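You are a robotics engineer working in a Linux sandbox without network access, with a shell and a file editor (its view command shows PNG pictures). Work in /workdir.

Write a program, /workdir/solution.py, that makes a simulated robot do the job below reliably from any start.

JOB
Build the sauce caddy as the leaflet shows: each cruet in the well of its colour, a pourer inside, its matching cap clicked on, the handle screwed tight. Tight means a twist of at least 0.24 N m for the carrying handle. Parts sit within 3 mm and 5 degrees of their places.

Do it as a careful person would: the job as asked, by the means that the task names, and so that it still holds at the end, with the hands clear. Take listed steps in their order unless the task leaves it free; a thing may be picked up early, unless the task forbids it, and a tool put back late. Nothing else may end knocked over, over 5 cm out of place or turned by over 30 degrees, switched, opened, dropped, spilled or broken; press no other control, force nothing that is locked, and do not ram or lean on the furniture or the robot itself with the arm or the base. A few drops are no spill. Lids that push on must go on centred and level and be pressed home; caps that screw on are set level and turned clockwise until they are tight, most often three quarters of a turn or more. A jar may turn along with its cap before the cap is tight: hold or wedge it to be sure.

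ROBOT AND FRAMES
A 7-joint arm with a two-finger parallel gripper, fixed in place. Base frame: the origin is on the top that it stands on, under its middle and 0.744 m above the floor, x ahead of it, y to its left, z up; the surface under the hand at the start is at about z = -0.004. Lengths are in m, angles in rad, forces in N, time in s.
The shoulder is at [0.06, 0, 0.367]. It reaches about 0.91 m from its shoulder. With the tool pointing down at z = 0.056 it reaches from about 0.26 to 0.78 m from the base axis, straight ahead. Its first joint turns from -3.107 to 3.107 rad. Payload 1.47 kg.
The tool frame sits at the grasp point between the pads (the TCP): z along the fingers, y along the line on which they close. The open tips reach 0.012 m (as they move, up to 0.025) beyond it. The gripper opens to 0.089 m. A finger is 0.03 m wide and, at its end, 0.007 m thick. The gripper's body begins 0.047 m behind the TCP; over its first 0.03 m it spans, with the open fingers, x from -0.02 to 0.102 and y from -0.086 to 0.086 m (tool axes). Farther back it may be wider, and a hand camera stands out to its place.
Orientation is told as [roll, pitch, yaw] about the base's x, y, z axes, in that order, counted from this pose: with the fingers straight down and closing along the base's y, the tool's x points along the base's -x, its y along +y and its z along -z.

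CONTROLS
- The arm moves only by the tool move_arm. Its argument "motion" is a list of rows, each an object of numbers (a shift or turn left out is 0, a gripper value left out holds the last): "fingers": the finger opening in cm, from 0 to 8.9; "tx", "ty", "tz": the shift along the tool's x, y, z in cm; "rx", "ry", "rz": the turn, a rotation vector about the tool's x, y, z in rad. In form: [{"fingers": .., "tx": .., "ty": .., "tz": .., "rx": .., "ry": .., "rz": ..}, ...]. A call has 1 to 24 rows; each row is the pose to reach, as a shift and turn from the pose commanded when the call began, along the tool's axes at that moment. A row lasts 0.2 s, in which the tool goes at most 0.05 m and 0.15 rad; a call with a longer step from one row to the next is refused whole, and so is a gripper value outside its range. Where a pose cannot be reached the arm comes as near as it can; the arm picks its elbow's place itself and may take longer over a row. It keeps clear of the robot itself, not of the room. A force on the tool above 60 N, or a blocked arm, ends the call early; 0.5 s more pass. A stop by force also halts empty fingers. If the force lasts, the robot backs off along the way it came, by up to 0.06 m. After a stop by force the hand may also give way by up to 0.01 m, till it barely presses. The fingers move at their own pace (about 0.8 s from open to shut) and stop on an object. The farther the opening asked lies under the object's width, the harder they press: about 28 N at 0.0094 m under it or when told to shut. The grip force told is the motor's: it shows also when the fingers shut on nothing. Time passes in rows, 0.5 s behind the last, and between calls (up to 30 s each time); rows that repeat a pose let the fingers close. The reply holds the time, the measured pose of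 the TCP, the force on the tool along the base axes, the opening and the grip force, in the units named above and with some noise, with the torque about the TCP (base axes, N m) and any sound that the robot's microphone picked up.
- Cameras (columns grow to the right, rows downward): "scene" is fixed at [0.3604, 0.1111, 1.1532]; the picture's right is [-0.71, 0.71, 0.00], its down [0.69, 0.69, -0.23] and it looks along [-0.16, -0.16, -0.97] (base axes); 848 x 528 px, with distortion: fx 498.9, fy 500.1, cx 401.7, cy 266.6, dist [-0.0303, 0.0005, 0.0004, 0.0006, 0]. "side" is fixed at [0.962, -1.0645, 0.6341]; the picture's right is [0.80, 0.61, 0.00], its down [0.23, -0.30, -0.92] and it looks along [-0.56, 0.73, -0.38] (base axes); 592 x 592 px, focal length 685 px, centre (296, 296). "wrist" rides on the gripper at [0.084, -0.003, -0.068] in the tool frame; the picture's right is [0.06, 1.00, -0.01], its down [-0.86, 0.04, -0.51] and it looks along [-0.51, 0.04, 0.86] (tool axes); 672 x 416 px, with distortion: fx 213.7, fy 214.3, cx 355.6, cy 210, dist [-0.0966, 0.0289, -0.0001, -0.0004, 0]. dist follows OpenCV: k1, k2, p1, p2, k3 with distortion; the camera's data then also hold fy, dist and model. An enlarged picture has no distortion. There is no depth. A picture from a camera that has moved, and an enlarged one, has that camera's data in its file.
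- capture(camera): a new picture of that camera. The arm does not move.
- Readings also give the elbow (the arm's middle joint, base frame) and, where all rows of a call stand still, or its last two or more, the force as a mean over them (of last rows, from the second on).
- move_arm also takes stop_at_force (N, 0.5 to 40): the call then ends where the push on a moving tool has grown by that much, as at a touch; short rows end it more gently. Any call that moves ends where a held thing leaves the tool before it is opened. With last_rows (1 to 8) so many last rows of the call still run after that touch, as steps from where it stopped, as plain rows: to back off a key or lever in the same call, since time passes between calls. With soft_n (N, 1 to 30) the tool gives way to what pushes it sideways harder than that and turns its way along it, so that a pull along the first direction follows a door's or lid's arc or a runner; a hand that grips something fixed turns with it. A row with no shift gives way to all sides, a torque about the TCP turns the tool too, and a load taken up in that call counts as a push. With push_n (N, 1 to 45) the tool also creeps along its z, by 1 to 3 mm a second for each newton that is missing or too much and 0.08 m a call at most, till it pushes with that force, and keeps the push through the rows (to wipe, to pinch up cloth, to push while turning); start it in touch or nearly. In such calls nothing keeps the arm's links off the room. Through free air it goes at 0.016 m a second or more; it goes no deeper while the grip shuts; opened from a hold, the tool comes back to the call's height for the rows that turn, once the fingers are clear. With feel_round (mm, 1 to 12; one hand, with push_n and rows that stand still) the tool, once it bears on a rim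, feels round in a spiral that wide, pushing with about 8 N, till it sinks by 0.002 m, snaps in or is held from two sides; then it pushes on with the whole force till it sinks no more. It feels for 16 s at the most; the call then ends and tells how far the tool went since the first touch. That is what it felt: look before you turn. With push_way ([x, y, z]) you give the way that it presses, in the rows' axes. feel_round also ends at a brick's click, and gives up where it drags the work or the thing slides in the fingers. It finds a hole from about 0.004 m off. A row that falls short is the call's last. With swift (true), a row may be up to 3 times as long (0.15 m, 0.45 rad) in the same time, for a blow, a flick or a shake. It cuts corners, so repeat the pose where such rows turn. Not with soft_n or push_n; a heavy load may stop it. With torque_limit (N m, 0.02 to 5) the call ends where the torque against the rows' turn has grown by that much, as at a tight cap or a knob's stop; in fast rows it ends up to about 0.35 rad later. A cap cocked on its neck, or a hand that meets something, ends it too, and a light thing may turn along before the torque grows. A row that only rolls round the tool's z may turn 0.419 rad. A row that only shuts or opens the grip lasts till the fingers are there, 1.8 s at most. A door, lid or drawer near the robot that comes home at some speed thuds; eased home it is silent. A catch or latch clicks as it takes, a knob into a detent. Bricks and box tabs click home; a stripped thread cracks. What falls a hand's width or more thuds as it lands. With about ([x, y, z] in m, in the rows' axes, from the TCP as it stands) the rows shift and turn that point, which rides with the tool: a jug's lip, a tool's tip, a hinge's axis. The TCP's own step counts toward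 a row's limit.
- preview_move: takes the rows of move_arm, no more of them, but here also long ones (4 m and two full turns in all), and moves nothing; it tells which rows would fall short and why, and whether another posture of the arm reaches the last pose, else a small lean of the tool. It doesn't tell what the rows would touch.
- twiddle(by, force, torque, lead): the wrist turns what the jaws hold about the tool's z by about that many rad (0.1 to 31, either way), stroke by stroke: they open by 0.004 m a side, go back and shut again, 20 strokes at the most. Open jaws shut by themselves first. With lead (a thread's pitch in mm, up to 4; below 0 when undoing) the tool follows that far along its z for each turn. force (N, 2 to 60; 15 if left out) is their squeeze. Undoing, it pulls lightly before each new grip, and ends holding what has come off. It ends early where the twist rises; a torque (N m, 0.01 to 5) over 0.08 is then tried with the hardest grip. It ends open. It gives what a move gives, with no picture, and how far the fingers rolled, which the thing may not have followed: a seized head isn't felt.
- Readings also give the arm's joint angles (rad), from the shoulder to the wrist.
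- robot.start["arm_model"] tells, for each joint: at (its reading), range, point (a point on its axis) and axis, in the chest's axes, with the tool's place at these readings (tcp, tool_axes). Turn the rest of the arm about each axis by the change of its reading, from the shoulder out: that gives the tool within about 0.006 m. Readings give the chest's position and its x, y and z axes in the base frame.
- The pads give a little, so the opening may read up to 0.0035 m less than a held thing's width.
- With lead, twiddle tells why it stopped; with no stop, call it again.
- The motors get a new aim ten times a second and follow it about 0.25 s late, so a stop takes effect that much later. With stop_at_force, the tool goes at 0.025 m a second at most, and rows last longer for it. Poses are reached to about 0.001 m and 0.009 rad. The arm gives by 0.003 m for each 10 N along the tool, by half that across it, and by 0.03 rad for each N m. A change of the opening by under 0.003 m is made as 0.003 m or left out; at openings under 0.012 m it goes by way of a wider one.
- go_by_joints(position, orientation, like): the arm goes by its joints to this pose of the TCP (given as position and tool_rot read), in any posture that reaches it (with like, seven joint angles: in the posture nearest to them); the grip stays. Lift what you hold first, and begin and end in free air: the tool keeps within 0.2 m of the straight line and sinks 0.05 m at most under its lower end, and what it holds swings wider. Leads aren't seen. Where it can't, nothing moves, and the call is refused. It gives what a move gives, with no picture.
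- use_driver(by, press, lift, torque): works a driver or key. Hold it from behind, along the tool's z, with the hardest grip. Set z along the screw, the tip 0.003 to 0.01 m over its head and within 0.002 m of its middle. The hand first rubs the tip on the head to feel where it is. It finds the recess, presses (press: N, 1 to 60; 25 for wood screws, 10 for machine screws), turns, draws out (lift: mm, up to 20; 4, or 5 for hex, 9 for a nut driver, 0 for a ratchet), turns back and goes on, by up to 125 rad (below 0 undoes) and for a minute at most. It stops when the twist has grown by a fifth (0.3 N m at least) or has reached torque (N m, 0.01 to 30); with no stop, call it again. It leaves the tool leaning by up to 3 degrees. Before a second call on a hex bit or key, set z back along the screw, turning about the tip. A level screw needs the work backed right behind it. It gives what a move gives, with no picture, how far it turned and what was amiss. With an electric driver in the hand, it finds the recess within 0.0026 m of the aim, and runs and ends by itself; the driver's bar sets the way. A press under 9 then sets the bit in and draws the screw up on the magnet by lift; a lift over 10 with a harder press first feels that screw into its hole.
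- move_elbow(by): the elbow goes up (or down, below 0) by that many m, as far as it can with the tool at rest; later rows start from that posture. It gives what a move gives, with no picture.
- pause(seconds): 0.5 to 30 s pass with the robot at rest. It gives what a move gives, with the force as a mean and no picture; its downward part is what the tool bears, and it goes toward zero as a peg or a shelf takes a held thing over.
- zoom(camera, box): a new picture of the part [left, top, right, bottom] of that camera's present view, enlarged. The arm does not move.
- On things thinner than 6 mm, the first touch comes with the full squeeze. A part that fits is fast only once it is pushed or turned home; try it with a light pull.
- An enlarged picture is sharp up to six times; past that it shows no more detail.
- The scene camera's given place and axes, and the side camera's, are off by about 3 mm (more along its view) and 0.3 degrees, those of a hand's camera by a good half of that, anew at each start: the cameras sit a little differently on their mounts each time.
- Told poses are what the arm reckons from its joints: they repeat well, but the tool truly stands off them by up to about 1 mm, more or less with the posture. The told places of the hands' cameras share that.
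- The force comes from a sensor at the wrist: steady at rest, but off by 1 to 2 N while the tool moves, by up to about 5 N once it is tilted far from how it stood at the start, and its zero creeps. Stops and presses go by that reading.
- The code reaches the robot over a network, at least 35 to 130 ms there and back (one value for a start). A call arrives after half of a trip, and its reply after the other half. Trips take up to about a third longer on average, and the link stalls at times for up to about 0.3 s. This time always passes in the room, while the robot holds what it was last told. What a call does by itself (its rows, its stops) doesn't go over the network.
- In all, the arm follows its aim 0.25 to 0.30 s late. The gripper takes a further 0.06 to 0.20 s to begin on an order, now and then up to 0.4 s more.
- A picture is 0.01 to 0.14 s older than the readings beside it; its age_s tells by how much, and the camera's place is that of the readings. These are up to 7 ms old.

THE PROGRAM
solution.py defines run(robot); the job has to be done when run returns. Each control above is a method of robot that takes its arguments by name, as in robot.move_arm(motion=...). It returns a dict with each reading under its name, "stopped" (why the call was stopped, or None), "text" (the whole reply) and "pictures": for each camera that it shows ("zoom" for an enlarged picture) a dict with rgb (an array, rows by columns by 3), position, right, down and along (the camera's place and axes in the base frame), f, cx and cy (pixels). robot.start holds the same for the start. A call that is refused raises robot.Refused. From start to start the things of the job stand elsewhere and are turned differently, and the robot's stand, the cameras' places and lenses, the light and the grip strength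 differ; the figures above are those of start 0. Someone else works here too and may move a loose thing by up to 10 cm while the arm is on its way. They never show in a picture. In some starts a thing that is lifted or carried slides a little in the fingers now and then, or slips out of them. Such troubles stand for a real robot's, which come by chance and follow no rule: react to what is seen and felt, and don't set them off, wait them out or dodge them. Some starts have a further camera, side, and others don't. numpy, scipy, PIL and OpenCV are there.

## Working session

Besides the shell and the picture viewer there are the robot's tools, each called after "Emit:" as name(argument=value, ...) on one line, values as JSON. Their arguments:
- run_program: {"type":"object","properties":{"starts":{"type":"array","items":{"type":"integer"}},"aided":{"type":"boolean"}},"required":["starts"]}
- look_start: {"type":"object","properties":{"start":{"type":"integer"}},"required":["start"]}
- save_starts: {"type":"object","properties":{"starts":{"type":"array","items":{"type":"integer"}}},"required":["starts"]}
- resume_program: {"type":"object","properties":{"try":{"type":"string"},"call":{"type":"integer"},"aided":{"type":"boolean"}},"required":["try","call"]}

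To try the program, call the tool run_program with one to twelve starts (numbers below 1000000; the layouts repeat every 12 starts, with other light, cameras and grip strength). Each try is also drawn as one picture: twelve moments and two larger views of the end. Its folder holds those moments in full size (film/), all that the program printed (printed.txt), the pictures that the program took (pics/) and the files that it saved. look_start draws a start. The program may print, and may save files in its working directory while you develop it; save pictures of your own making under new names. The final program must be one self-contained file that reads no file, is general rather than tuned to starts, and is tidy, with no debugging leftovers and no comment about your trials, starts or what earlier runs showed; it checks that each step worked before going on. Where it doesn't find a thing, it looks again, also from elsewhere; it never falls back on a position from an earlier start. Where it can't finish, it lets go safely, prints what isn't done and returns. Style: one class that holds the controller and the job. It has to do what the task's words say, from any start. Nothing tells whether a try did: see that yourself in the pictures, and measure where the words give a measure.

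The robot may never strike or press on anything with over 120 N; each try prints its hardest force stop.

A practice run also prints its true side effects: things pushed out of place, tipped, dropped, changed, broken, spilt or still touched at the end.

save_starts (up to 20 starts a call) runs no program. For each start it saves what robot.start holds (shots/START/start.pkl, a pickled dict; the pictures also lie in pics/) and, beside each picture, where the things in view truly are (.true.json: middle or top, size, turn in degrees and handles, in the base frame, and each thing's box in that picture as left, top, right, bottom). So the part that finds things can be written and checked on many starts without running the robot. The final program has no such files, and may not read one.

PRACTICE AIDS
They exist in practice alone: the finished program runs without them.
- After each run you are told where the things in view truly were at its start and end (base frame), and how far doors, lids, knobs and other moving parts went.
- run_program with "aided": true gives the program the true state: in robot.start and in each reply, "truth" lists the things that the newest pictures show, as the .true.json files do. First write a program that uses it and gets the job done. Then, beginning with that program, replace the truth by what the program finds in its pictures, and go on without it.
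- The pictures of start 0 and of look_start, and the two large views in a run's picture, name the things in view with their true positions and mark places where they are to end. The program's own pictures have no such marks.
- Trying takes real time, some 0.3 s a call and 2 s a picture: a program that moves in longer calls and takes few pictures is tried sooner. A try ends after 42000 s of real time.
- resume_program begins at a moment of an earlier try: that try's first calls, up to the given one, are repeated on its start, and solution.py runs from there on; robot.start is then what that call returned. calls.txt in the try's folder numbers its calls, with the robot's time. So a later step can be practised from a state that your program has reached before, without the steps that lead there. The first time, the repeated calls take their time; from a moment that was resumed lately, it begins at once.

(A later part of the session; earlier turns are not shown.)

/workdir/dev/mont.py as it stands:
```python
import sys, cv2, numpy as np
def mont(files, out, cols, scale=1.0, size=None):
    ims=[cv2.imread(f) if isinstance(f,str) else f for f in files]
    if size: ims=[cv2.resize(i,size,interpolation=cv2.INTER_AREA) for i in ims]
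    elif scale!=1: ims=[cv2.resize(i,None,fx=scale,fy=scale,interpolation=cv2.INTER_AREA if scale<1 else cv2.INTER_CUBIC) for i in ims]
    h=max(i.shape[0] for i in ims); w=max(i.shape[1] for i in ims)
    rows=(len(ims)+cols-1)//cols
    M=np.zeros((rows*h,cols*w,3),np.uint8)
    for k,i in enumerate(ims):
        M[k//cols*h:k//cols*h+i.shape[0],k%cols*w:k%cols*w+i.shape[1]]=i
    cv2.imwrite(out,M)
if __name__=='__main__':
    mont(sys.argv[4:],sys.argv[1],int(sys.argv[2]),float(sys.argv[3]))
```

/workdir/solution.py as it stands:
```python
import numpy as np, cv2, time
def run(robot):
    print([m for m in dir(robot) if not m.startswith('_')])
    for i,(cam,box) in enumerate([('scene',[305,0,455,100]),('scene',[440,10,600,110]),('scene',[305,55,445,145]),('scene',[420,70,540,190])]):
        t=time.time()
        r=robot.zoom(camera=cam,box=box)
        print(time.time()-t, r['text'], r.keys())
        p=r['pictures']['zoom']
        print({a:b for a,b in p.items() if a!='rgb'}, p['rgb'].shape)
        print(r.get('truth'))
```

View /tmp/a.png

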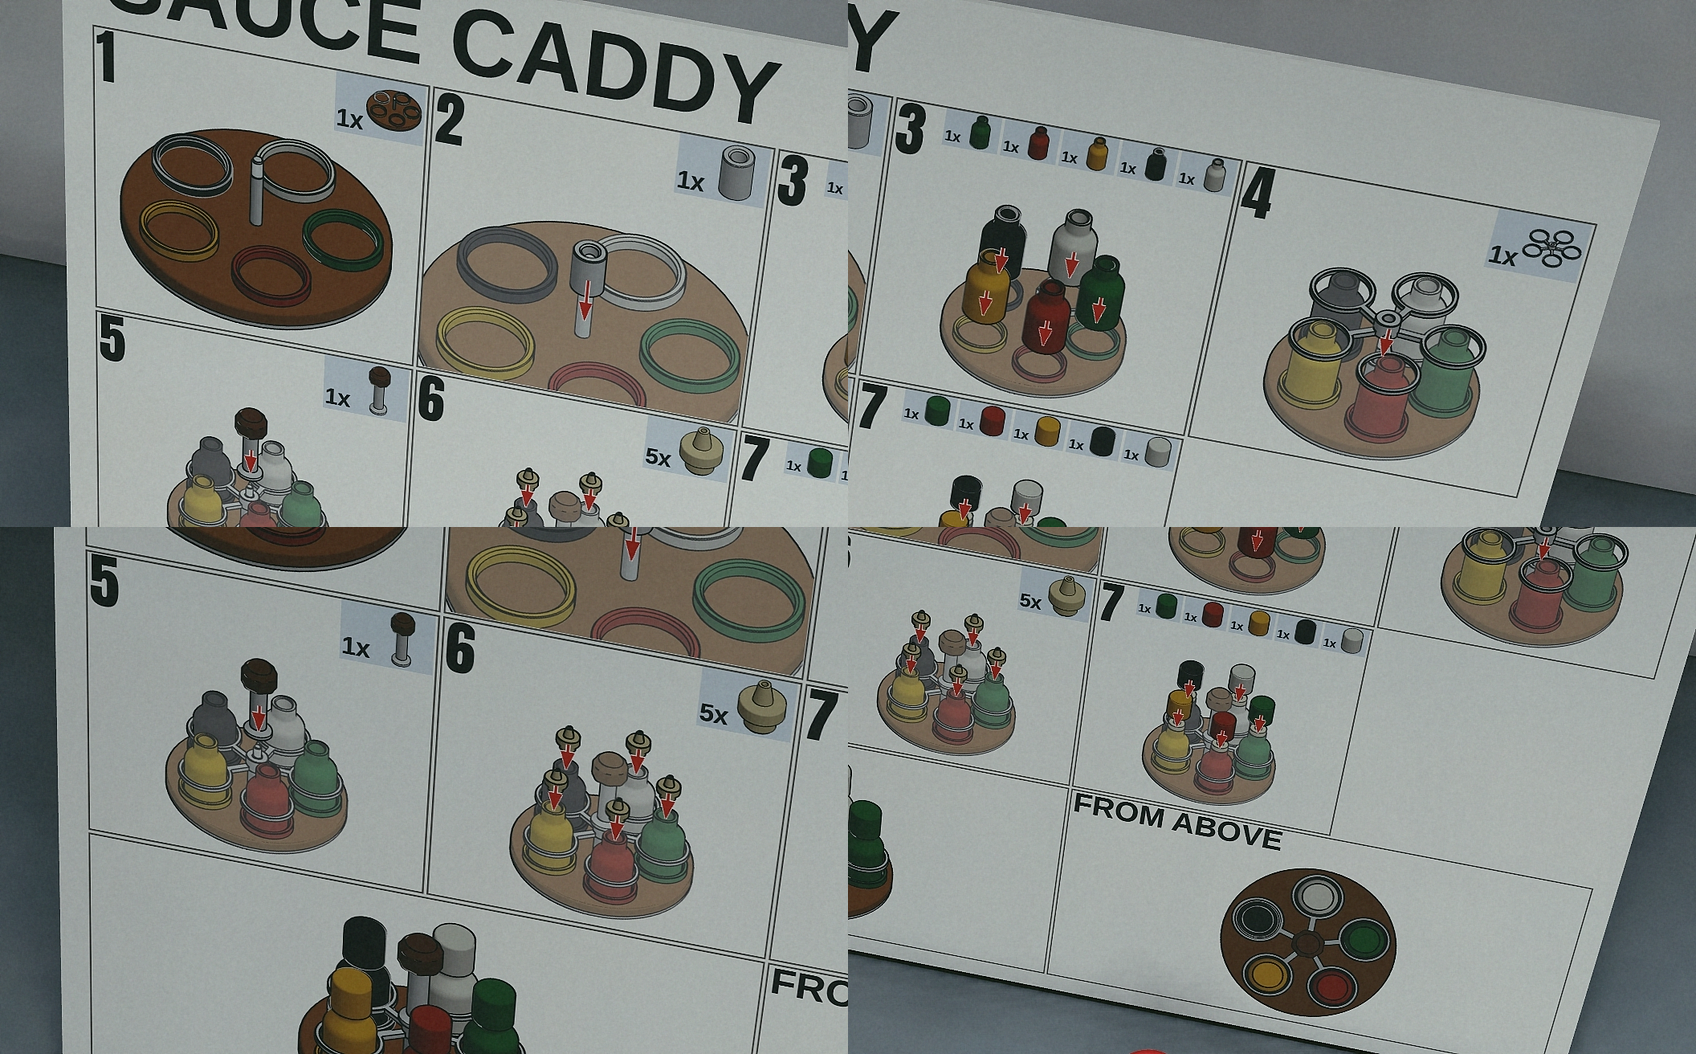

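Emit:
save_starts(starts=[12,13,14,15,16,17,18,19,20,21,22,23,24,25,26,27,28,29,30,31])

```text
shots/12: start.pkl, pics/000_scene.true.json, pics/000_wrist.true.json, pics/000_side.true.json
shots/13: start.pkl, pics/000_scene.true.json, pics/000_wrist.true.json, pics/000_side.true.json
shots/14: start.pkl, pics/000_scene.true.json, pics/000_wrist.true.json, pics/000_side.true.json
shots/15: start.pkl, pics/000_scene.true.json, pics/000_wrist.true.json, pics/000_side.true.json
shots/16: start.pkl, pics/000_scene.true.json, pics/000_wrist.true.json, pics/000_side.true.json
shots/17: start.pkl, pics/000_scene.true.json, pics/000_wrist.true.json, pics/000_side.true.json
shots/18: start.pkl, pics/000_scene.true.json, pics/000_wrist.true.json, pics/000_side.true.json
shots/19: start.pkl, pics/000_scene.true.json, pics/000_wrist.true.json, pics/000_side.true.json
shots/20: start.pkl, pics/000_scene.true.json, pics/000_wrist.true.json, pics/000_side.true.json
shots/21: start.pkl, pics/000_scene.true.json, pics/000_wrist.true.json, pics/000_side.true.json
shots/22: start.pkl, pics/000_scene.true.json, pics/000_wrist.true.json, pics/000_side.true.json
shots/23: start.pkl, pics/000_scene.true.json, pics/000_wrist.true.json, pics/000_side.true.json
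shots/24: start.pkl, pics/000_scene.true.json, pics/000_wrist.true.json, pics/000_side.true.json
shots/25: start.pkl, pics/000_scene.true.json, pics/000_wrist.true.json, pics/000_side.true.json
shots/26: start.pkl, pics/000_scene.true.json, pics/000_wrist.true.json, pics/000_side.true.json
shots/27: start.pkl, pics/000_scene.true.json, pics/000_wrist.true.json, pics/000_side.true.json
shots/28: start.pkl, pics/000_scene.true.json, pics/000_wrist.true.json, pics/000_side.true.json
shots/29: start.pkl, pics/000_scene.true.json, pics/000_wrist.true.json, pics/000_side.true.json
shots/30: start.pkl, pics/000_scene.true.json, pics/000_wrist.true.json, pics/000_side.true.json
shots/31: start.pkl, pics/000_scene.true.json, pics/000_wrist.true.json, pics/000_side.true.json
```

Emit:
save_starts(starts=[32,33,34,35,500000,500001,500002,500003,500004,500005,500006,500007,500008,500009,500010,500011])

```text
shots/32: start.pkl, pics/000_scene.true.json, pics/000_wrist.true.json, pics/000_side.true.json
shots/33: start.pkl, pics/000_scene.true.json, pics/000_wrist.true.json, pics/000_side.true.json
shots/34: start.pkl, pics/000_scene.true.json, pics/000_wrist.true.json, pics/000_side.true.json
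shots/35: start.pkl, pics/000_scene.true.json, pics/000_wrist.true.json, pics/000_side.true.json
shots/500000: start.pkl, pics/000_scene.true.json, pics/000_wrist.true.json, pics/000_side.true.json
shots/500001: start.pkl, pics/000_scene.true.json, pics/000_wrist.true.json, pics/000_side.true.json
shots/500002: start.pkl, pics/000_scene.true.json, pics/000_wrist.true.json, pics/000_side.true.json
shots/500003: start.pkl, pics/000_scene.true.json, pics/000_wrist.true.json, pics/000_side.true.json
shots/500004: start.pkl, pics/000_scene.true.json, pics/000_wrist.true.json, pics/000_side.true.json
shots/500005: start.pkl, pics/000_scene.true.json, pics/000_wrist.true.json, pics/000_side.true.json
shots/500006: start.pkl, pics/000_scene.true.json, pics/000_wrist.true.json, pics/000_side.true.json
shots/500007: start.pkl, pics/000_scene.true.json, pics/000_wrist.true.json, pics/000_side.true.json
shots/500008: start.pkl, pics/000_scene.true.json, pics/000_wrist.true.json, pics/000_side.true.json
shots/500009: start.pkl, pics/000_scene.true.json, pics/000_wrist.true.json, pics/000_side.true.json
shots/500010: start.pkl, pics/000_scene.true.json, pics/000_wrist.true.json, pics/000_side.true.json
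shots/500011: start.pkl, pics/000_scene.true.json, pics/000_wrist.true.json, pics/000_side.true.json
```

```bash
cd /workdir; python3 - <<'E'
import json,pickle,os,numpy as np
S=sorted((int(s) for s in os.listdir('shots')),key=lambda s:(s%12,s))
for s in S:
    d=pickle.load(open(f'/workdir/shots/{s}/start.pkl','rb'))
    seen={}
    for c in d['pictures']:
        for t in json.load(open(f'/workdir/shots/{s}/pics/000_{c}.true.json'))['things']:
            seen[(t['name'],tuple(t['centre']))]=t
    T=list(seen.values())
    b=[t for t in T if t['name'].startswith('round')][0]
    h=[t for t in T if t['name'].startswith('carry')][0]
    r=[np.hypot(t['centre'][0]-.06,t['centre'][1]) for t in T]
    print(s%12,s,len(d['pictures']),'b',b['centre'][:2],b['size'][0],b['yaw'],b['foot_top_z'][0],'h',h['centre'][:2],h['yaw'],'r %.3f %.3f'%(min(r),max(r)),[t['name'] for t in T if t['tilt']>3 and t is not h], 'fw',d['pictures']['wrist']['f'],d['pictures']['wrist']['rgb'].shape[1],d['pictures']['scene']['rgb'].shape[1], {p.get('model') for p in d['pictures'].values()}-{None,'radial'} or '')
E
```

```text
0 0 3 b [0.284, 0.102] 0.194 -37.0 -0.004 h [0.407, -0.05] 32.0 r 0.169 0.500 [] fw 213.7 672 848 
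0 12 3 b [0.284, 0.102] 0.194 -37.0 -0.004 h [0.407, -0.05] 32.0 r 0.169 0.500 [] fw 213.6 672 848 
0 24 3 b [0.284, 0.102] 0.194 -37.0 -0.004 h [0.407, -0.05] 32.0 r 0.169 0.500 [] fw 195.1 672 848 
0 500004 3 b [0.284, 0.102] 0.194 -37.0 -0.004 h [0.407, -0.05] 32.0 r 0.169 0.500 [] fw 155.2 672 848 
1 1 3 b [0.363, 0.091] 0.195 -50.0 -0.008 h [0.523, -0.346] 122.0 r 0.222 0.578 [] fw 194.1 672 848 
1 13 3 b [0.363, 0.091] 0.195 -50.0 -0.008 h [0.523, -0.346] 122.0 r 0.222 0.578 [] fw 168.7 672 848 
1 25 3 b [0.363, 0.091] 0.195 -50.0 -0.008 h [0.523, -0.345] 122.0 r 0.222 0.577 [] fw 291.3 672 848 
1 500005 3 b [0.363, 0.091] 0.195 -50.0 -0.008 h [0.523, -0.346] 122.0 r 0.222 0.578 [] fw 140.6 672 848 
2 2 3 b [0.311, -0.114] 0.178 -99.0 -0.001 h [0.25, -0.396] -30.0 r 0.167 0.570 [] fw 189.0 672 848 
2 14 3 b [0.311, -0.114] 0.178 -99.0 -0.001 h [0.251, -0.396] -30.0 r 0.167 0.570 [] fw 183.9 672 848 
2 26 3 b [0.311, -0.114] 0.178 -99.0 -0.001 h [0.25, -0.396] -30.0 r 0.167 0.570 [] fw 209.8 672 848 
2 500006 3 b [0.311, -0.114] 0.178 -99.0 -0.001 h [0.251, -0.396] -30.0 r 0.167 0.570 [] fw 240.3 672 848 
3 3 3 b [0.279, -0.288] 0.192 -84.0 -0.001 h [0.405, -0.358] -114.0 r 0.190 0.688 [] fw 173.3 672 848 
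3 15 3 b [0.279, -0.288] 0.192 -84.0 -0.001 h [0.405, -0.358] -114.0 r 0.190 0.688 [] fw 229.3 672 848 
3 27 3 b [0.279, -0.288] 0.192 -84.0 -0.001 h [0.405, -0.358] -114.0 r 0.190 0.688 [] fw 217.1 672 848 
3 500007 3 b [0.279, -0.288] 0.192 -84.0 -0.001 h [0.405, -0.358] -114.0 r 0.190 0.688 [] fw 201.7 672 848 
4 4 3 b [0.303, -0.292] 0.187 -99.0 -0.009 h [-0.028, -0.569] 156.0 r 0.136 0.679 [] fw 188.1 672 848 
4 16 3 b [0.303, -0.292] 0.187 -99.0 -0.009 h [-0.028, -0.569] 156.0 r 0.136 0.679 [] fw 233.0 672 848 
4 28 3 b [0.302, -0.292] 0.187 -99.0 -0.009 h [-0.028, -0.569] 156.0 r 0.136 0.680 [] fw 193.7 672 848 
4 500008 3 b [0.302, -0.292] 0.187 -99.0 -0.009 h [-0.029, -0.569] 156.0 r 0.136 0.680 [] fw 186.0 672 848 
5 5 3 b [0.291, -0.291] 0.173 -87.0 -0.009 h [0.248, -0.417] 178.0 r 0.163 0.599 [] fw 183.7 672 848 
5 17 3 b [0.29, -0.291] 0.173 -87.0 -0.009 h [0.248, -0.417] 178.0 r 0.163 0.599 [] fw 223.1 672 848 
5 29 3 b [0.291, -0.291] 0.173 -87.0 -0.009 h [0.248, -0.417] 178.0 r 0.163 0.599 [] fw 159.6 672 848 
5 500009 3 b [0.291, -0.291] 0.173 -87.0 -0.009 h [0.248, -0.417] 178.0 r 0.163 0.599 [] fw 163.1 672 848 
6 6 3 b [0.305, -0.252] 0.185 -104.0 -0.007 h [0.039, -0.583] 105.0 r 0.215 0.623 [] fw 200.4 672 848 
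6 18 3 b [0.305, -0.252] 0.185 -104.0 -0.007 h [0.039, -0.583] 105.0 r 0.215 0.623 [] fw 212.4 672 848 
6 30 3 b [0.305, -0.252] 0.185 -104.0 -0.007 h [0.039, -0.583] 105.0 r 0.215 0.623 [] fw 181.8 672 848 
6 500010 3 b [0.305, -0.252] 0.185 -104.0 -0.007 h [0.039, -0.583] 105.0 r 0.215 0.623 [] fw 178.3 672 848 
7 7 3 b [0.296, -0.285] 0.181 -104.0 -0.003 h [0.052, -0.433] 172.0 r 0.148 0.655 [] fw 185.3 672 848 
7 19 3 b [0.296, -0.285] 0.181 -104.0 -0.003 h [0.052, -0.433] 172.0 r 0.148 0.654 [] fw 238.3 672 848 
7 31 3 b [0.296, -0.285] 0.181 -104.0 -0.003 h [0.052, -0.433] 172.0 r 0.148 0.655 [] fw 339.8 672 848 
7 500011 3 b [0.296, -0.285] 0.181 -104.0 -0.003 h [0.052, -0.433] 172.0 r 0.148 0.654 [] fw 205.0 672 848 
8 8 3 b [0.261, -0.309] 0.17 111.0 -0.01 h [0.016, -0.484] -42.0 r 0.193 0.643 [] fw 179.2 672 848 
8 20 3 b [0.261, -0.309] 0.17 111.0 -0.01 h [0.017, -0.485] -42.0 r 0.193 0.643 [] fw 173.0 672 848 
8 32 3 b [0.261, -0.309] 0.17 111.0 -0.01 h [0.017, -0.485] -42.0 r 0.193 0.643 [] fw 298.1 672 848 
8 500000 3 b [0.261, -0.309] 0.17 111.0 -0.01 h [0.016, -0.484] -42.0 r 0.193 0.643 [] fw 275.2 672 848 
9 9 3 b [0.31, 0.123] 0.191 -32.0 -0.001 h [0.23, -0.055] -31.0 r 0.117 0.506 [] fw 210.3 672 848 
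9 21 3 b [0.31, 0.123] 0.191 -32.0 -0.001 h [0.231, -0.055] -31.0 r 0.117 0.506 [] fw 192.8 672 848 
9 33 3 b [0.31, 0.123] 0.191 -32.0 -0.001 h [0.23, -0.055] -31.0 r 0.117 0.506 [] fw 226.0 672 848 
9 500001 3 b [0.31, 0.123] 0.191 -32.0 -0.001 h [0.231, -0.055] -31.0 r 0.117 0.506 [] fw 168.2 672 848 
10 10 3 b [0.33, -0.128] 0.169 -9.0 -0.004 h [0.196, -0.32] 41.0 r 0.154 0.507 [] fw 146.0 672 848 
10 22 3 b [0.33, -0.128] 0.169 -9.0 -0.004 h [0.196, -0.32] 41.0 r 0.154 0.507 [] fw 206.4 672 848 
10 34 3 b [0.33, -0.128] 0.169 -9.0 -0.004 h [0.196, -0.321] 41.0 r 0.154 0.507 [] fw 250.8 672 848 
10 500002 3 b [0.33, -0.128] 0.169 -9.0 -0.004 h [0.196, -0.321] 41.0 r 0.154 0.507 [] fw 209.7 672 848 
11 11 3 b [0.422, 0.032] 0.167 -60.0 -0.008 h [0.372, -0.373] -30.0 r 0.148 0.626 [] fw 197.0 672 848 
11 23 3 b [0.422, 0.032] 0.167 -60.0 -0.008 h [0.371, -0.373] -30.0 r 0.148 0.626 [] fw 197.7 672 848 
11 35 3 b [0.422, 0.032] 0.167 -60.0 -0.008 h [0.372, -0.373] -30.0 r 0.148 0.626 [] fw 219.6 672 848 
11 500003 3 b [0.422, 0.032] 0.167 -60.0 -0.008 h [0.371, -0.373] -30.0 r 0.148 0.626 [] fw 211.2 672 848 
```

```bash
cd /workdir; cat > dev/common.py <<'E'
import json,pickle,os,sys,glob,numpy as np,cv2
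sys.path.insert(0,'/workdir/dev'); sys.path.insert(0,'/workdir')
from mont import mont
def shot(s): return pickle.load(open(f'/workdir/shots/{s}/start.pkl','rb'))
def truth(s):
    seen={}
    for f in glob.glob(f'/workdir/shots/{s}/pics/*.true.json'):
        for t in json.load(open(f))['things']: seen[(t['name'],tuple(t['centre']))]=t
    return list(seen.values())
def loadpic(f):
    p=json.load(open(f[:-4]+'.json'))
    for k in ('position','right','down','along','dist'):
        if k in p: p[k]=np.array(p[k],float)
    p['rgb']=cv2.imread(f)[:,:,::-1].copy()
    return p
def proj(p,X):
    X=np.asarray(X,float)-p['position']
    z=X@p['along']; x=X@p['right']/z; y=X@p['down']/z
    if 'dist' in p:
        k1,k2,p1,p2,k3=p['dist']; r=x*x+y*y; g=1+r*(k1+r*(k2+r*k3))
        x,y=x*g+2*p1*x*y+p2*(r+2*x*x),y*g+p1*(r+2*y*y)+2*p2*x*y
    return np.stack([p['f']*x+p['cx'],p.get('fy',p['f'])*y+p['cy']],-1)
def ortho(p,z,x0=-.3,x1=.8,y0=-.8,y1=.7,res=.002):
    xs=np.arange(x1,x0,-res); ys=np.arange(y1,y0,-res)
    X=np.stack(np.broadcast_arrays(xs[:,None],ys[None,:],z),-1)
    uv=proj(p,X).astype(np.float32)
    return cv2.remap(p['rgb'][:,:,::-1],uv[...,0],uv[...,1],cv2.INTER_LINEAR)
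ALL=sorted((int(s) for s in os.listdir('/workdir/shots')),key=lambda s:(s%12,s))
E
python3 - <<'E'
import sys; sys.path.insert(0,'dev')
from common import *
ims=[]
for L in range(12):
    ss=[s for s in ALL if s%12==L]
    res=.003
    os_=[ortho(shot(s)['pictures']['scene'],0,res=res) for s in ss]
    im=max(os_,key=lambda o:(o.sum(2)>0).sum()).copy()
    c=(int(.7/res),int((.8-.06)/res))
    cv2.circle(im,c,int(.2/res),(0,0,255),1);cv2.circle(im,c,int(.72/res),(0,0,255),1)
    cv2.putText(im,str(L),(5,25),0,1,(0,255,255),2)
    ims.append(im)
mont(ims,'/tmp/a.png',4)
E
```

```text
(no output)
```

View /tmp/a.png

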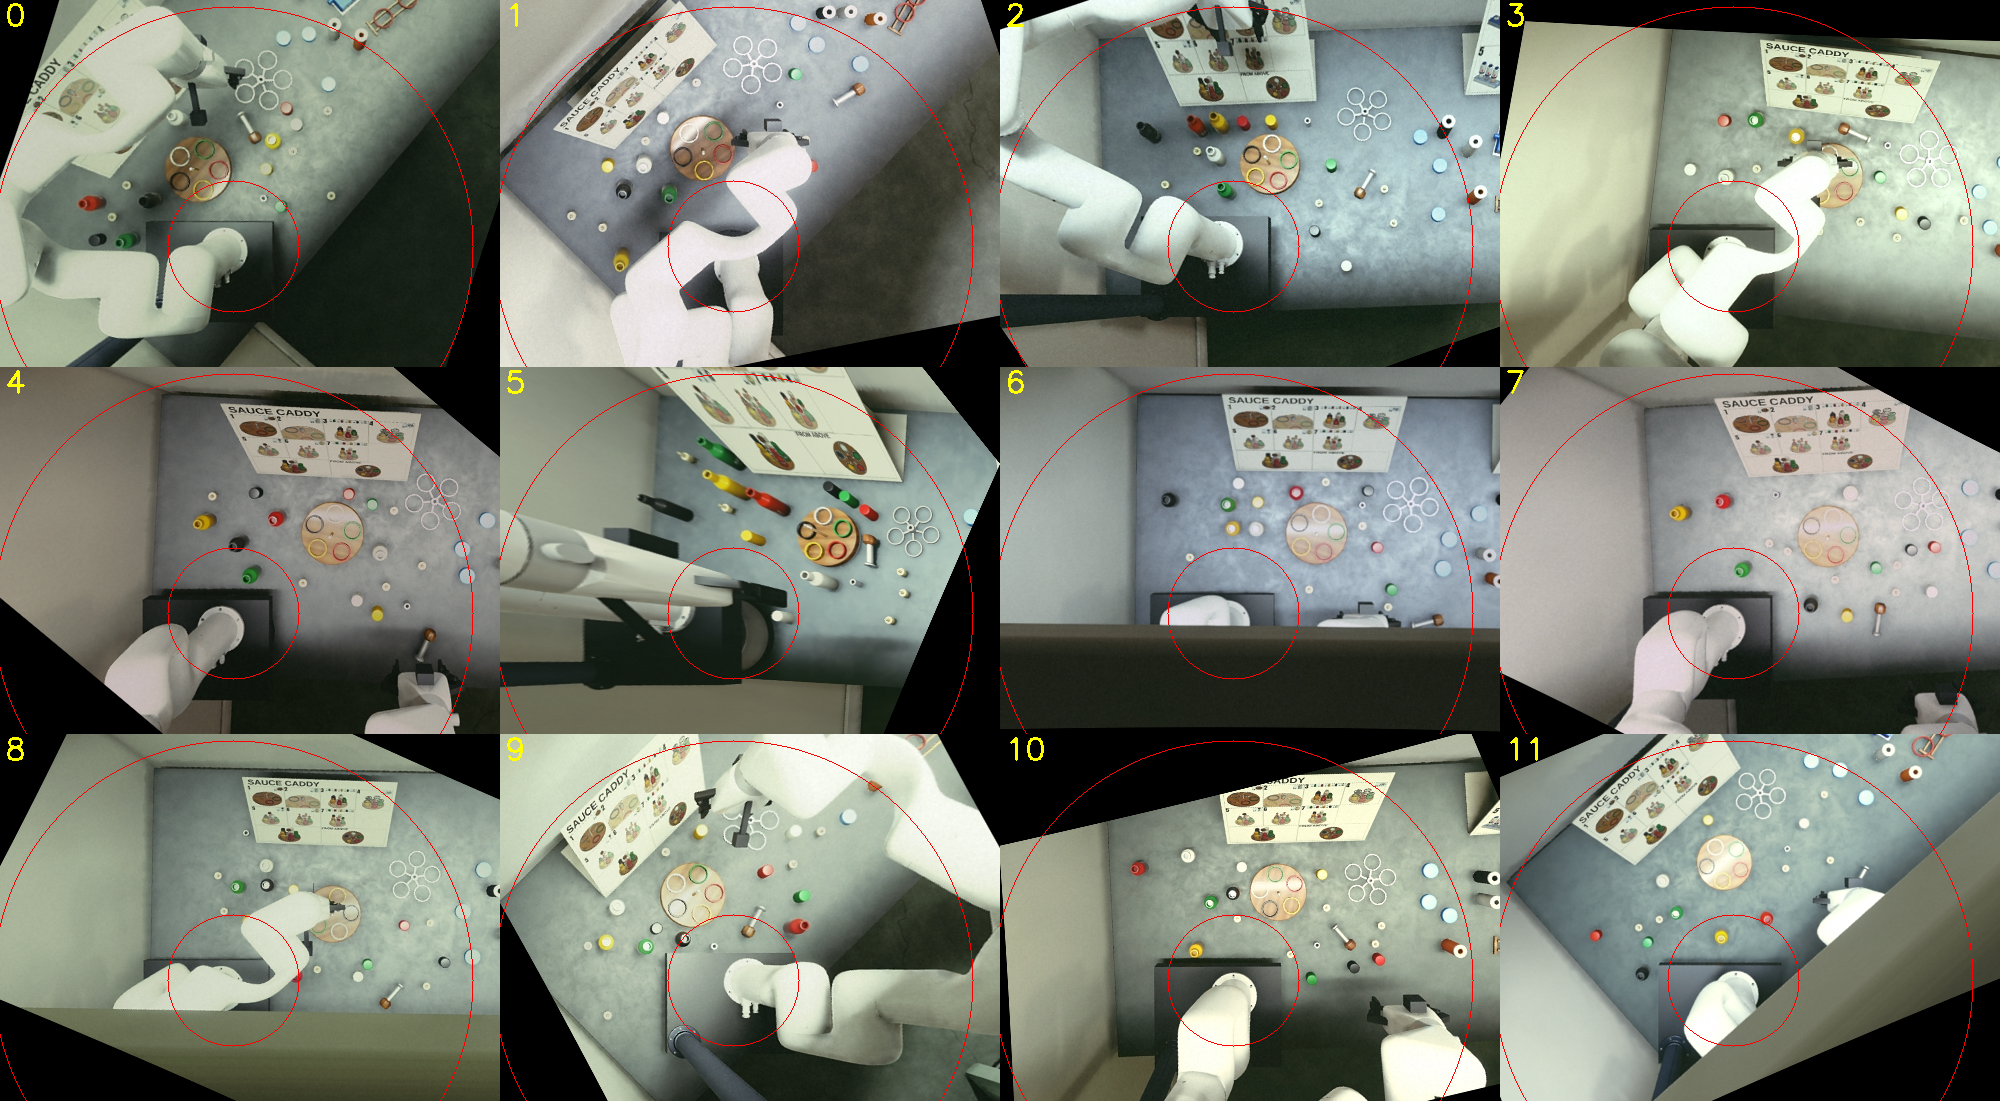

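```bash
cd /workdir; python3 - <<'E'
import sys; sys.path.insert(0,'dev')
from common import *
from scipy.spatial.transform import Rotation as Ro
np.set_printoptions(precision=3,suppress=True,linewidth=200)
W=[];Sc=[];Q=[]
for s in ALL:
    d=shot(s); w=d['pictures']['wrist']; c=d['pictures']['scene']
    R=Ro.from_euler('xyz',d['tool_rot']).as_matrix()@np.diag([-1,1,-1])
    W.append(np.r_[R.T@(w['position']-d['position']),R.T@w['along'],w['f'],w['cx'],w['cy'],w['dist'][:2]])
    Sc.append(np.r_[c['position'],c['along'],c['f']]); Q.append(np.r_[d['joint angles'],d['position'],d['chest position'][2]])
    if c['along'][2]>-.85: print(s,Sc[-1])
for A in (W,Sc,Q):
    A=np.array(A); print(A.min(0));print(A.max(0));print()
for s in range(12): print(np.array(Q[ALL.index(s)]), [t['foot_top_z'][0] for t in truth(s) if t['name'].startswith('round')])
mont([shot(s)['pictures']['wrist']['rgb'][:,:,::-1] for s in (31,500005,3,25,9,500002,8,22,35)],'/tmp/a.png',3,0.9)
E
```

```text
500009 [ -0.078  -0.998   0.661   0.329   0.761  -0.56  625.8  ]
[  0.081  -0.005  -0.071  -0.589  -0.072   0.807 140.6   315.8   199.4    -0.12   -0.009]
[  0.092   0.007  -0.065  -0.447   0.067   0.894 339.8   355.6   220.5    -0.043   0.043]

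[ -0.172  -0.998   0.661  -0.357  -0.277  -0.999 452.8  ]
[  0.691   0.394   1.522   0.329   0.761  -0.56  703.1  ]

[-1.874 -0.948 -1.988  1.785 -0.846  0.81  -2.663 -0.103 -0.524  0.238  0.367]
[1.686 1.073 1.817 2.62  0.958 1.581 2.669 0.531 0.428 0.359 0.367]

[-0.96  -0.375  0.072  2.585  0.033  0.932  2.229  0.274 -0.263  0.27   0.367] [-0.004]
[ 1.62  -0.482 -1.206  2.325 -0.518  1.065 -2.416  0.445  0.126  0.281  0.367] [-0.008]
[ 1.119  0.852 -1.595  2.061  0.906  1.272  2.292  0.525 -0.099  0.26   0.367] [-0.001]
[-0.827 -0.223  0.108  2.436  0.03   0.927  2.402  0.349 -0.251  0.274  0.367] [-0.001]
[-1.737  0.258 -0.105  1.785  0.03   1.098  1.29  -0.079 -0.524  0.304  0.367] [-0.009]
[-1.477  0.147 -0.059  1.986  0.01   1.005  1.6    0.079 -0.502  0.286  0.367] [-0.009]
[-1.03  -0.134  0.066  2.258  0.012  1.019  2.175  0.301 -0.345  0.304  0.367] [-0.007]
[-1.611  0.175 -0.077  1.829  0.016  1.138  1.447  0.002 -0.519  0.326  0.367] [-0.003]
[-1.058  0.082 -0.031  2.04   0.003  1.019  2.053  0.285 -0.43   0.295  0.367] [-0.01]
[ 1.618 -0.518 -1.192  2.306 -0.539  1.108 -2.403  0.446  0.122  0.291  0.367] [-0.001]
[-1.499  0.033 -0.026  2.004  0.002  1.105  1.614  0.081 -0.478  0.327  0.367] [-0.004]
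[ 1.154 -0.557 -0.723  2.546 -0.412  1.07  -2.424  0.372  0.121  0.288  0.367] [-0.008]
```

View /tmp/a.png

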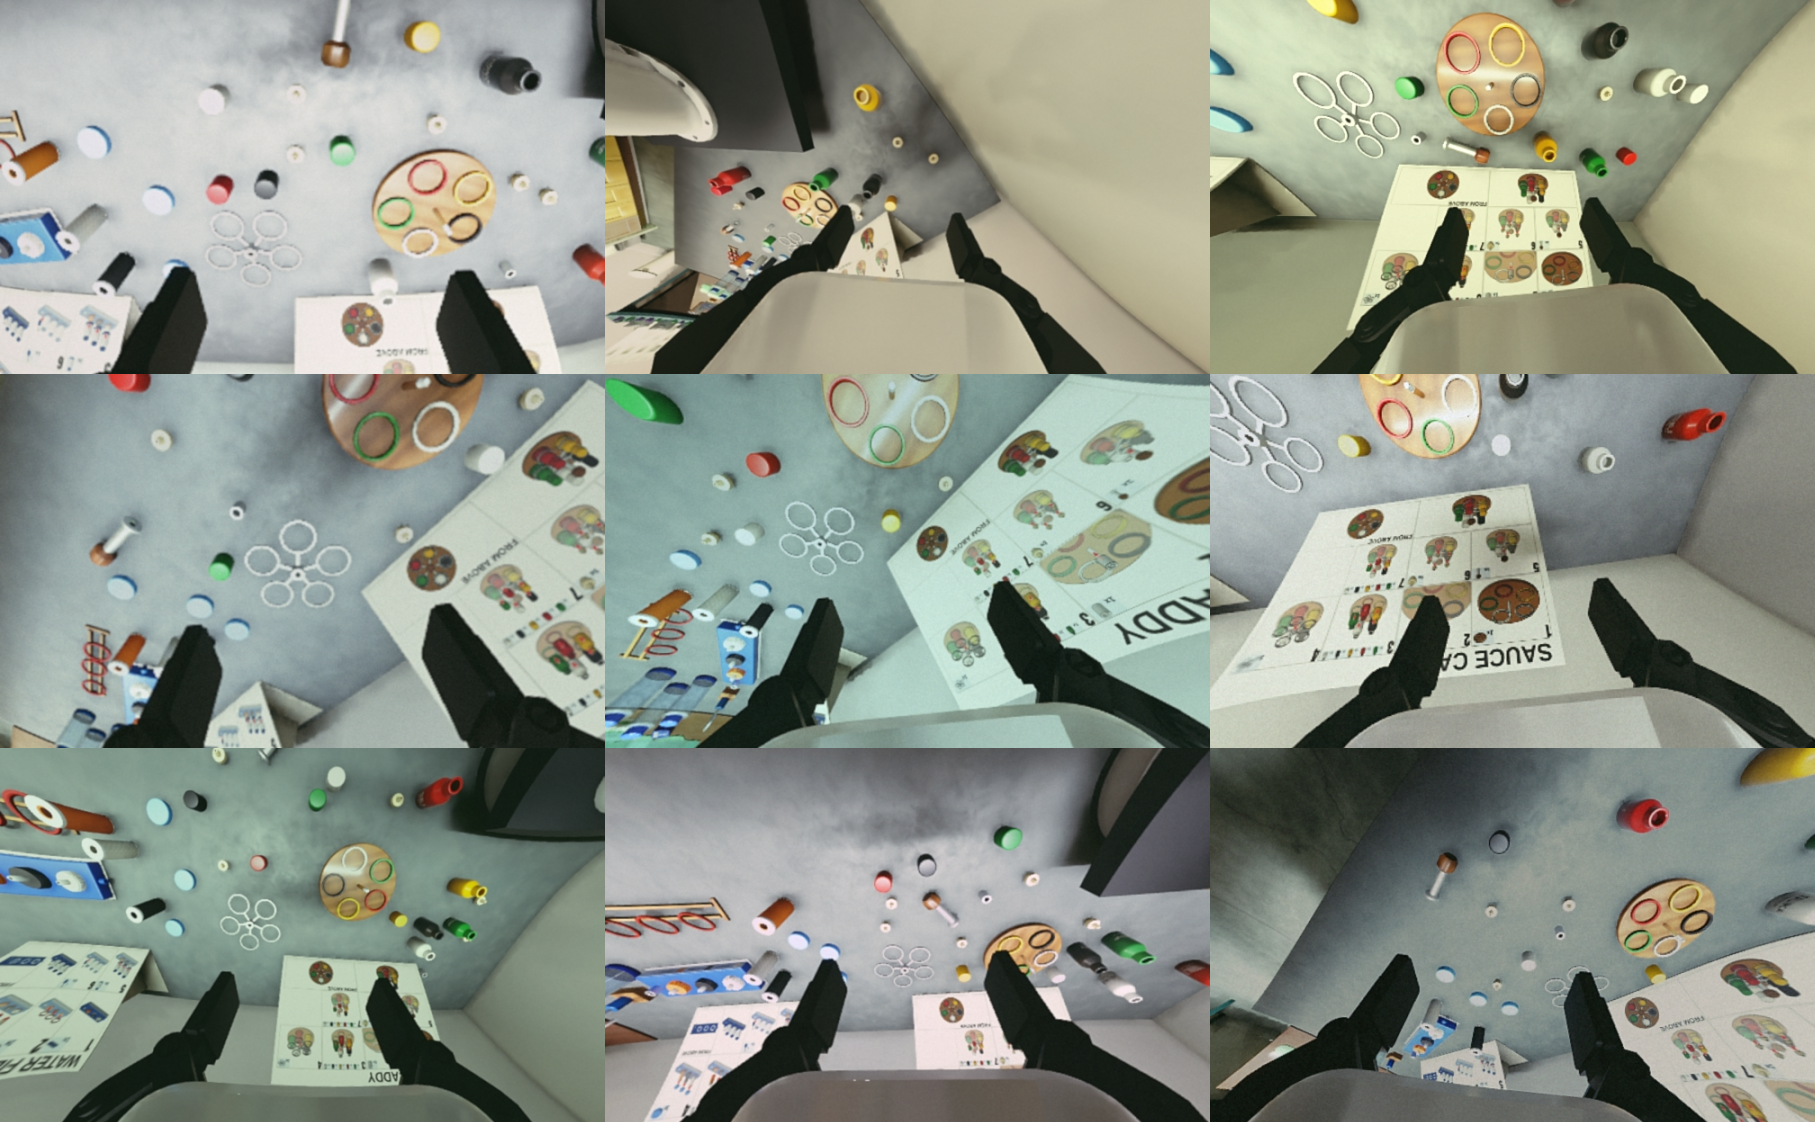

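```bash
cd /workdir; cat > dev/ex_base.py <<'E'
import numpy as np, cv2, time, os
from scipy.spatial.transform import Rotation as Ro
DOWN=np.diag([-1.,1,-1])
def proj(p,X):
    X=np.asarray(X,float)-p['position']
    z=X@p['along']; x=X@p['right']/z; y=X@p['down']/z
    if 'dist' in p:
        k1,k2,p1,p2,k3=p['dist']; r=x*x+y*y; g=1+r*(k1+r*(k2+r*k3))
        x,y=x*g+2*p1*x*y+p2*(r+2*x*x),y*g+p1*(r+2*y*y)+2*p2*x*y
    return np.stack([p['f']*x+p['cx'],p.get('fy',p['f'])*y+p['cy']],-1)
def Rz(a): return Ro.from_rotvec([0,0,a]).as_matrix()
class A:
    def __init__(s,robot): s.r=robot; s.last=robot.start; s.pics=dict(robot.start['pictures'])
    @property
    def p(s): return np.array(s.last['position'])
    @property
    def R(s): return Ro.from_euler('xyz',s.last['tool_rot']).as_matrix()@DOWN
    def rows(s,p,R,step=.045,turn=.14,f=None,n=None):
        d=s.R.T@(np.array(p)-s.p); w=Ro.from_matrix(s.R.T@R).as_rotvec()
        n=n or int(max(np.linalg.norm(d)/step,np.linalg.norm(w)/turn))+1
        rows=[dict(zip(('tx','ty','tz','rx','ry','rz'),map(float,np.r_[d*100,w]*k/n))) for k in range(1,n+1)]
        if f is not None:
            for r in rows: r['fingers']=f*100
        return rows
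    def move(s,p,R=None,step=.045,f=None,hold=0,**kw):
        R=s.R if R is None else R
        for _ in range(4):
            rows=s.rows(p,R,step,f=f); rows+=[rows[-1]]*hold
            s.last=s.r.move_arm(motion=rows[:24],**kw)
            if len(rows)<=24 or s.last['stopped']: break
        return s.last
    def go(s,p,R,like=None):
        kw={} if like is None else dict(like=list(map(float,like)))
        s.last=s.r.go_by_joints(position=list(map(float,p)),orientation=list(map(float,Ro.from_matrix(R@DOWN).as_euler('xyz'))),**kw)
        return s.last
    def zoom(s,cam,X,z=6):
        if cam=='wrist' or cam not in s.pics: s.pics[cam]=s.r.capture(camera=cam)['pictures'][cam]
        p=s.pics[cam]; u,v=proj(p,X); h,w=p['rgb'].shape[:2]
        u=np.clip(u,w/z/2,w-w/z/2); v=np.clip(v,h/z/2,h-h/z/2)
        return s.r.zoom(camera=cam,box=[float(u-w/z/2),float(v-h/z/2),float(u+w/z/2),float(v+h/z/2)])['pictures']['zoom']
E
cat dev/ex_base.py - > solution.py <<'E'
def run(robot):
    a=A(robot)
    print(os.getcwd())
    for X in ([0.248,-0.118,0.034],[0.389,-0.217,0.008],[0.495,-0.138,0.007],[0.523,-0.346,0.01],[0.621,-0.059,0.001],[0.363,0.091,0.032]):
        a.zoom('side',X,8)
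    side=a.pics['side']; az=np.arctan2(side['along'][1],side['along'][0])
    t=time.time()
    r=a.go([.42,-.2,.35],Rz(az),like=[-.5,0,0,2,0,1,0]); print(r['text'],r['pictures'].keys(),time.time()-t)
    a.zoom('side',a.p+[0,0,.08],2.5)
    r=a.move(a.p,f=.02,hold=3); print(r['text'],r['pictures'].keys(),time.time()-t)
    a.zoom('side',a.p+[0,0,.08],2.5)
    r=a.move(a.p,Rz(az+np.pi/2)); print(r['position'],r['tool_rot'],time.time()-t)
    a.zoom('side',a.p+[0,0,.08],2.5)
E
```

```text
(no output)
```

Emit:
run_program(starts=[1])

```text
start 1: the program crashed; ended at 1 s after 7 calls; force stops 0; side effects: none; picture: runs/005_start1/film.png
truly, at the start (base frame, m): round caddy base middle [0.363, 0.091, 0.032], turned -50.0 degrees; steel sleeve middle [0.495, -0.138, 0.007], turned -134.0 degrees; five-ring guard middle [0.621, -0.059, 0.001], turned -60.0 degrees; white cruet middle [0.321, 0.263, 0.034], turned 177.0 degrees; pourer middle [0.56, 0.109, 0.008], turned -112.0 degrees; black cruet middle [0.245, 0.322, 0.034], turned -141.0 degrees; pourer middle [0.389, -0.217, 0.008], turned 71.0 degrees; yellow cruet middle [0.041, 0.329, 0.034], turned -116.0 degrees; pourer middle [0.162, 0.481, 0.008], turned 76.0 degrees; red cruet middle [0.248, -0.118, 0.034], turned 139.0 degrees; pourer middle [0.128, 0.388, 0.008], turned 47.0 degrees; green cruet middle [0.234, 0.189, 0.034], turned -74.0 degrees; pourer middle [0.385, 0.261, 0.008], turned -135.0 degrees; carrying handle middle [0.523, -0.346, 0.01], turned 122.0 degrees; white cruet cap middle [0.456, 0.208, 0.01], turned 5.0 degrees; black cruet cap middle [0.32, -0.1, 0.01], turned -34.0 degrees
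truly, at the end (base frame, m): round caddy base middle [0.363, 0.091, 0.032], turned -50.0 degrees; steel sleeve middle [0.495, -0.138, 0.007], turned -134.0 degrees; five-ring guard middle [0.621, -0.059, 0.001], turned -60.0 degrees; white cruet middle [0.321, 0.263, 0.034], turned 177.0 degrees; pourer middle [0.56, 0.109, 0.008], turned -112.0 degrees; black cruet middle [0.245, 0.322, 0.034], turned -141.0 degrees; pourer middle [0.389, -0.217, 0.008], turned 71.0 degrees; yellow cruet middle [0.041, 0.329, 0.034], turned -116.0 degrees; pourer middle [0.162, 0.481, 0.008], turned 76.0 degrees; red cruet middle [0.248, -0.118, 0.034], turned 139.0 degrees; pourer middle [0.128, 0.388, 0.008], turned 47.0 degrees; green cruet middle [0.234, 0.189, 0.034], turned -74.0 degrees; pourer middle [0.385, 0.261, 0.008], turned -135.0 degrees; carrying handle middle [0.523, -0.346, 0.01], turned 122.0 degrees; white cruet cap middle [0.456, 0.208, 0.01], turned 5.0 degrees; black cruet cap middle [0.32, -0.1, 0.01], turned -34.0 degrees
/workdir/runs/005_start1
Traceback (most recent call last):
  File "solution.py", line 48, in run
    r=a.go([.42,-.2,.35],Rz(az),like=[-.5,0,0,2,0,1,0]); print(r['text'],r['pictures'].keys(),time.time()-t)
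  File "solution.py", line 34, in go
    s.last=s.r.go_by_joints(position=list(map(float,p)),orientation=list(map(float,Ro.from_matrix(R@DOWN).as_euler('xyz'))),**kw)
           ~~~~~~~~~~~~~~~~^^^^^^^^^^^^^^^^^^^^^^^^^^^^^^^^^^^^^^^^^^^^^^^^^^^^^^^^^^^^^^^^^^^^^^^^^^^^^^^^^^^^^^^^^^^^^^^^^^^^^^
Refused: it found no way there; nothing moved
```

```bash
cd /workdir; d=$(ls -d runs/* | tail -1); python3 dev/mont.py /tmp/a.png 3 1 $d/pics/*zoom*.png
```

```text
(no output)
```

View /tmp/a.png

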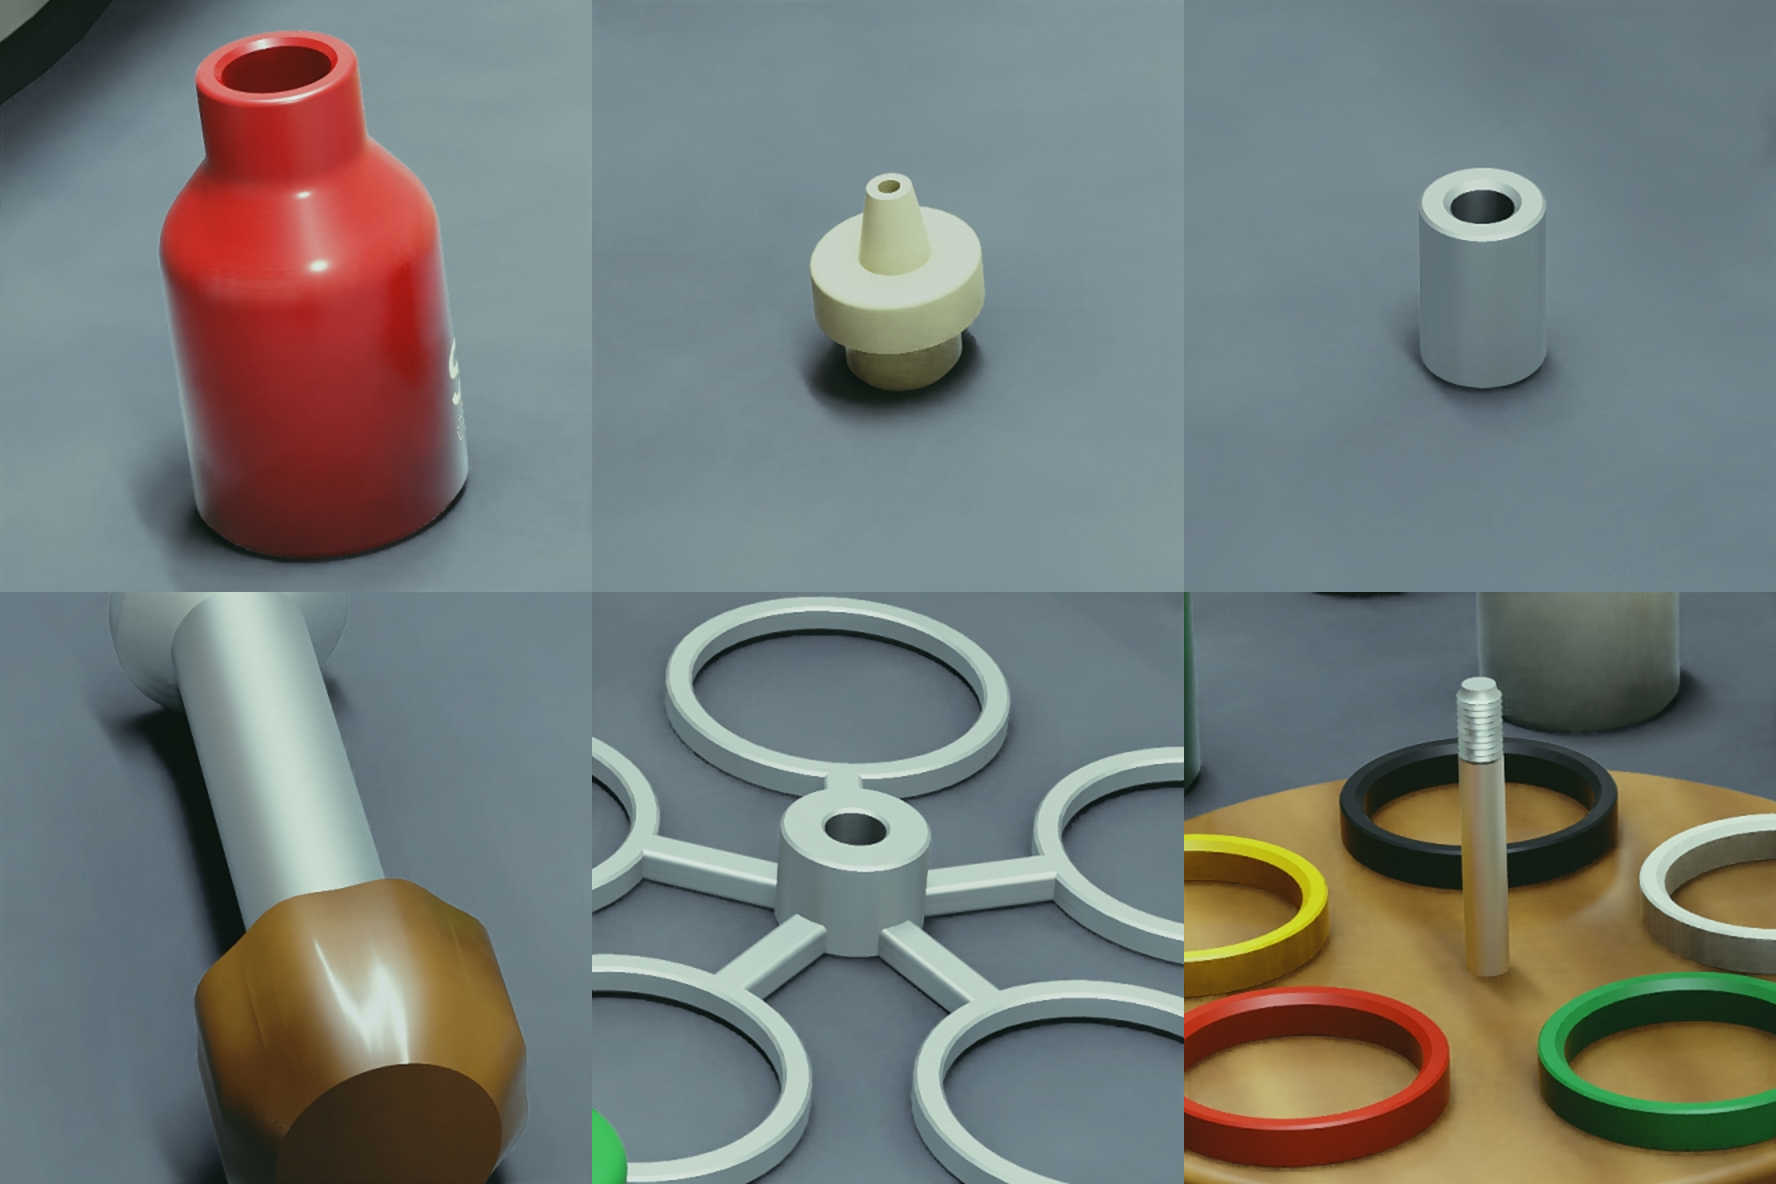

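```bash
cd /workdir; cat dev/ex_base.py - > solution.py <<'E'
def run(robot):
    a=A(robot)
    def say(m): print(m,a.last['time_s'],a.last['position'],a.last['tool_rot'],a.last['joint angles'],a.last['stopped'],list(a.last['pictures']),round(time.time()-t,1))
    side=a.pics['side']; az=np.arctan2(side['along'][1],side['along'][0])-np.pi
    t=time.time()
    a.move([.42,-.2,.35],Rz(-.8)); say('m'); print(a.last['text'])
    a.move([.42,-.2,.35],Rz(az)); say('m')
    a.zoom('side',a.p+[0,0,.08],2.5)
    a.last=robot.move_elbow(by=.3); say('elbow'); print(a.last['text'][:200])
    a.move(a.p,f=.02,hold=3); say('f')
    a.zoom('side',a.p+[0,0,.08],2.5)
    a.move(a.p,f=.05,hold=3); say('f')
    a.zoom('side',a.p+[0,0,.08],2.5)
    a.move(a.p,f=.0,hold=3); say('f')
    a.zoom('side',a.p+[0,0,.08],2.5)
    a.move(a.p,Rz(az-np.pi/2)); say('m')
    a.zoom('side',a.p+[0,0,.08],2.5)
    a.move([.36,0,.2],Rz(np.pi)); say('m')
    a.zoom('side',[.1,0,.1],2.5)
    for azd in (0,-90,60):
      az=np.radians(azd)
      for rel in (np.pi,np.pi/2):
        for z in (.03,.07,.15,.25):
          out=[]
          rs=[.3,.24,.22,.2,.19,.18,.17,.16,.15,.14,.13,.12,.11,.10]
          rows=[a.rows([.06+.3*np.cos(az),.3*np.sin(az),.2],Rz(az+rel),n=1)[0]]+[a.rows([.06+r*np.cos(az),r*np.sin(az),z],Rz(az+rel),n=1)[0] for r in rs]
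          r=robot.preview_move(motion=rows)
          print(azd,round(rel,2),z,r['text'][:330] if z==.03 else r['text'][:130])
    print(r.keys(),time.time()-t)
E
```

```text
(no output)
```

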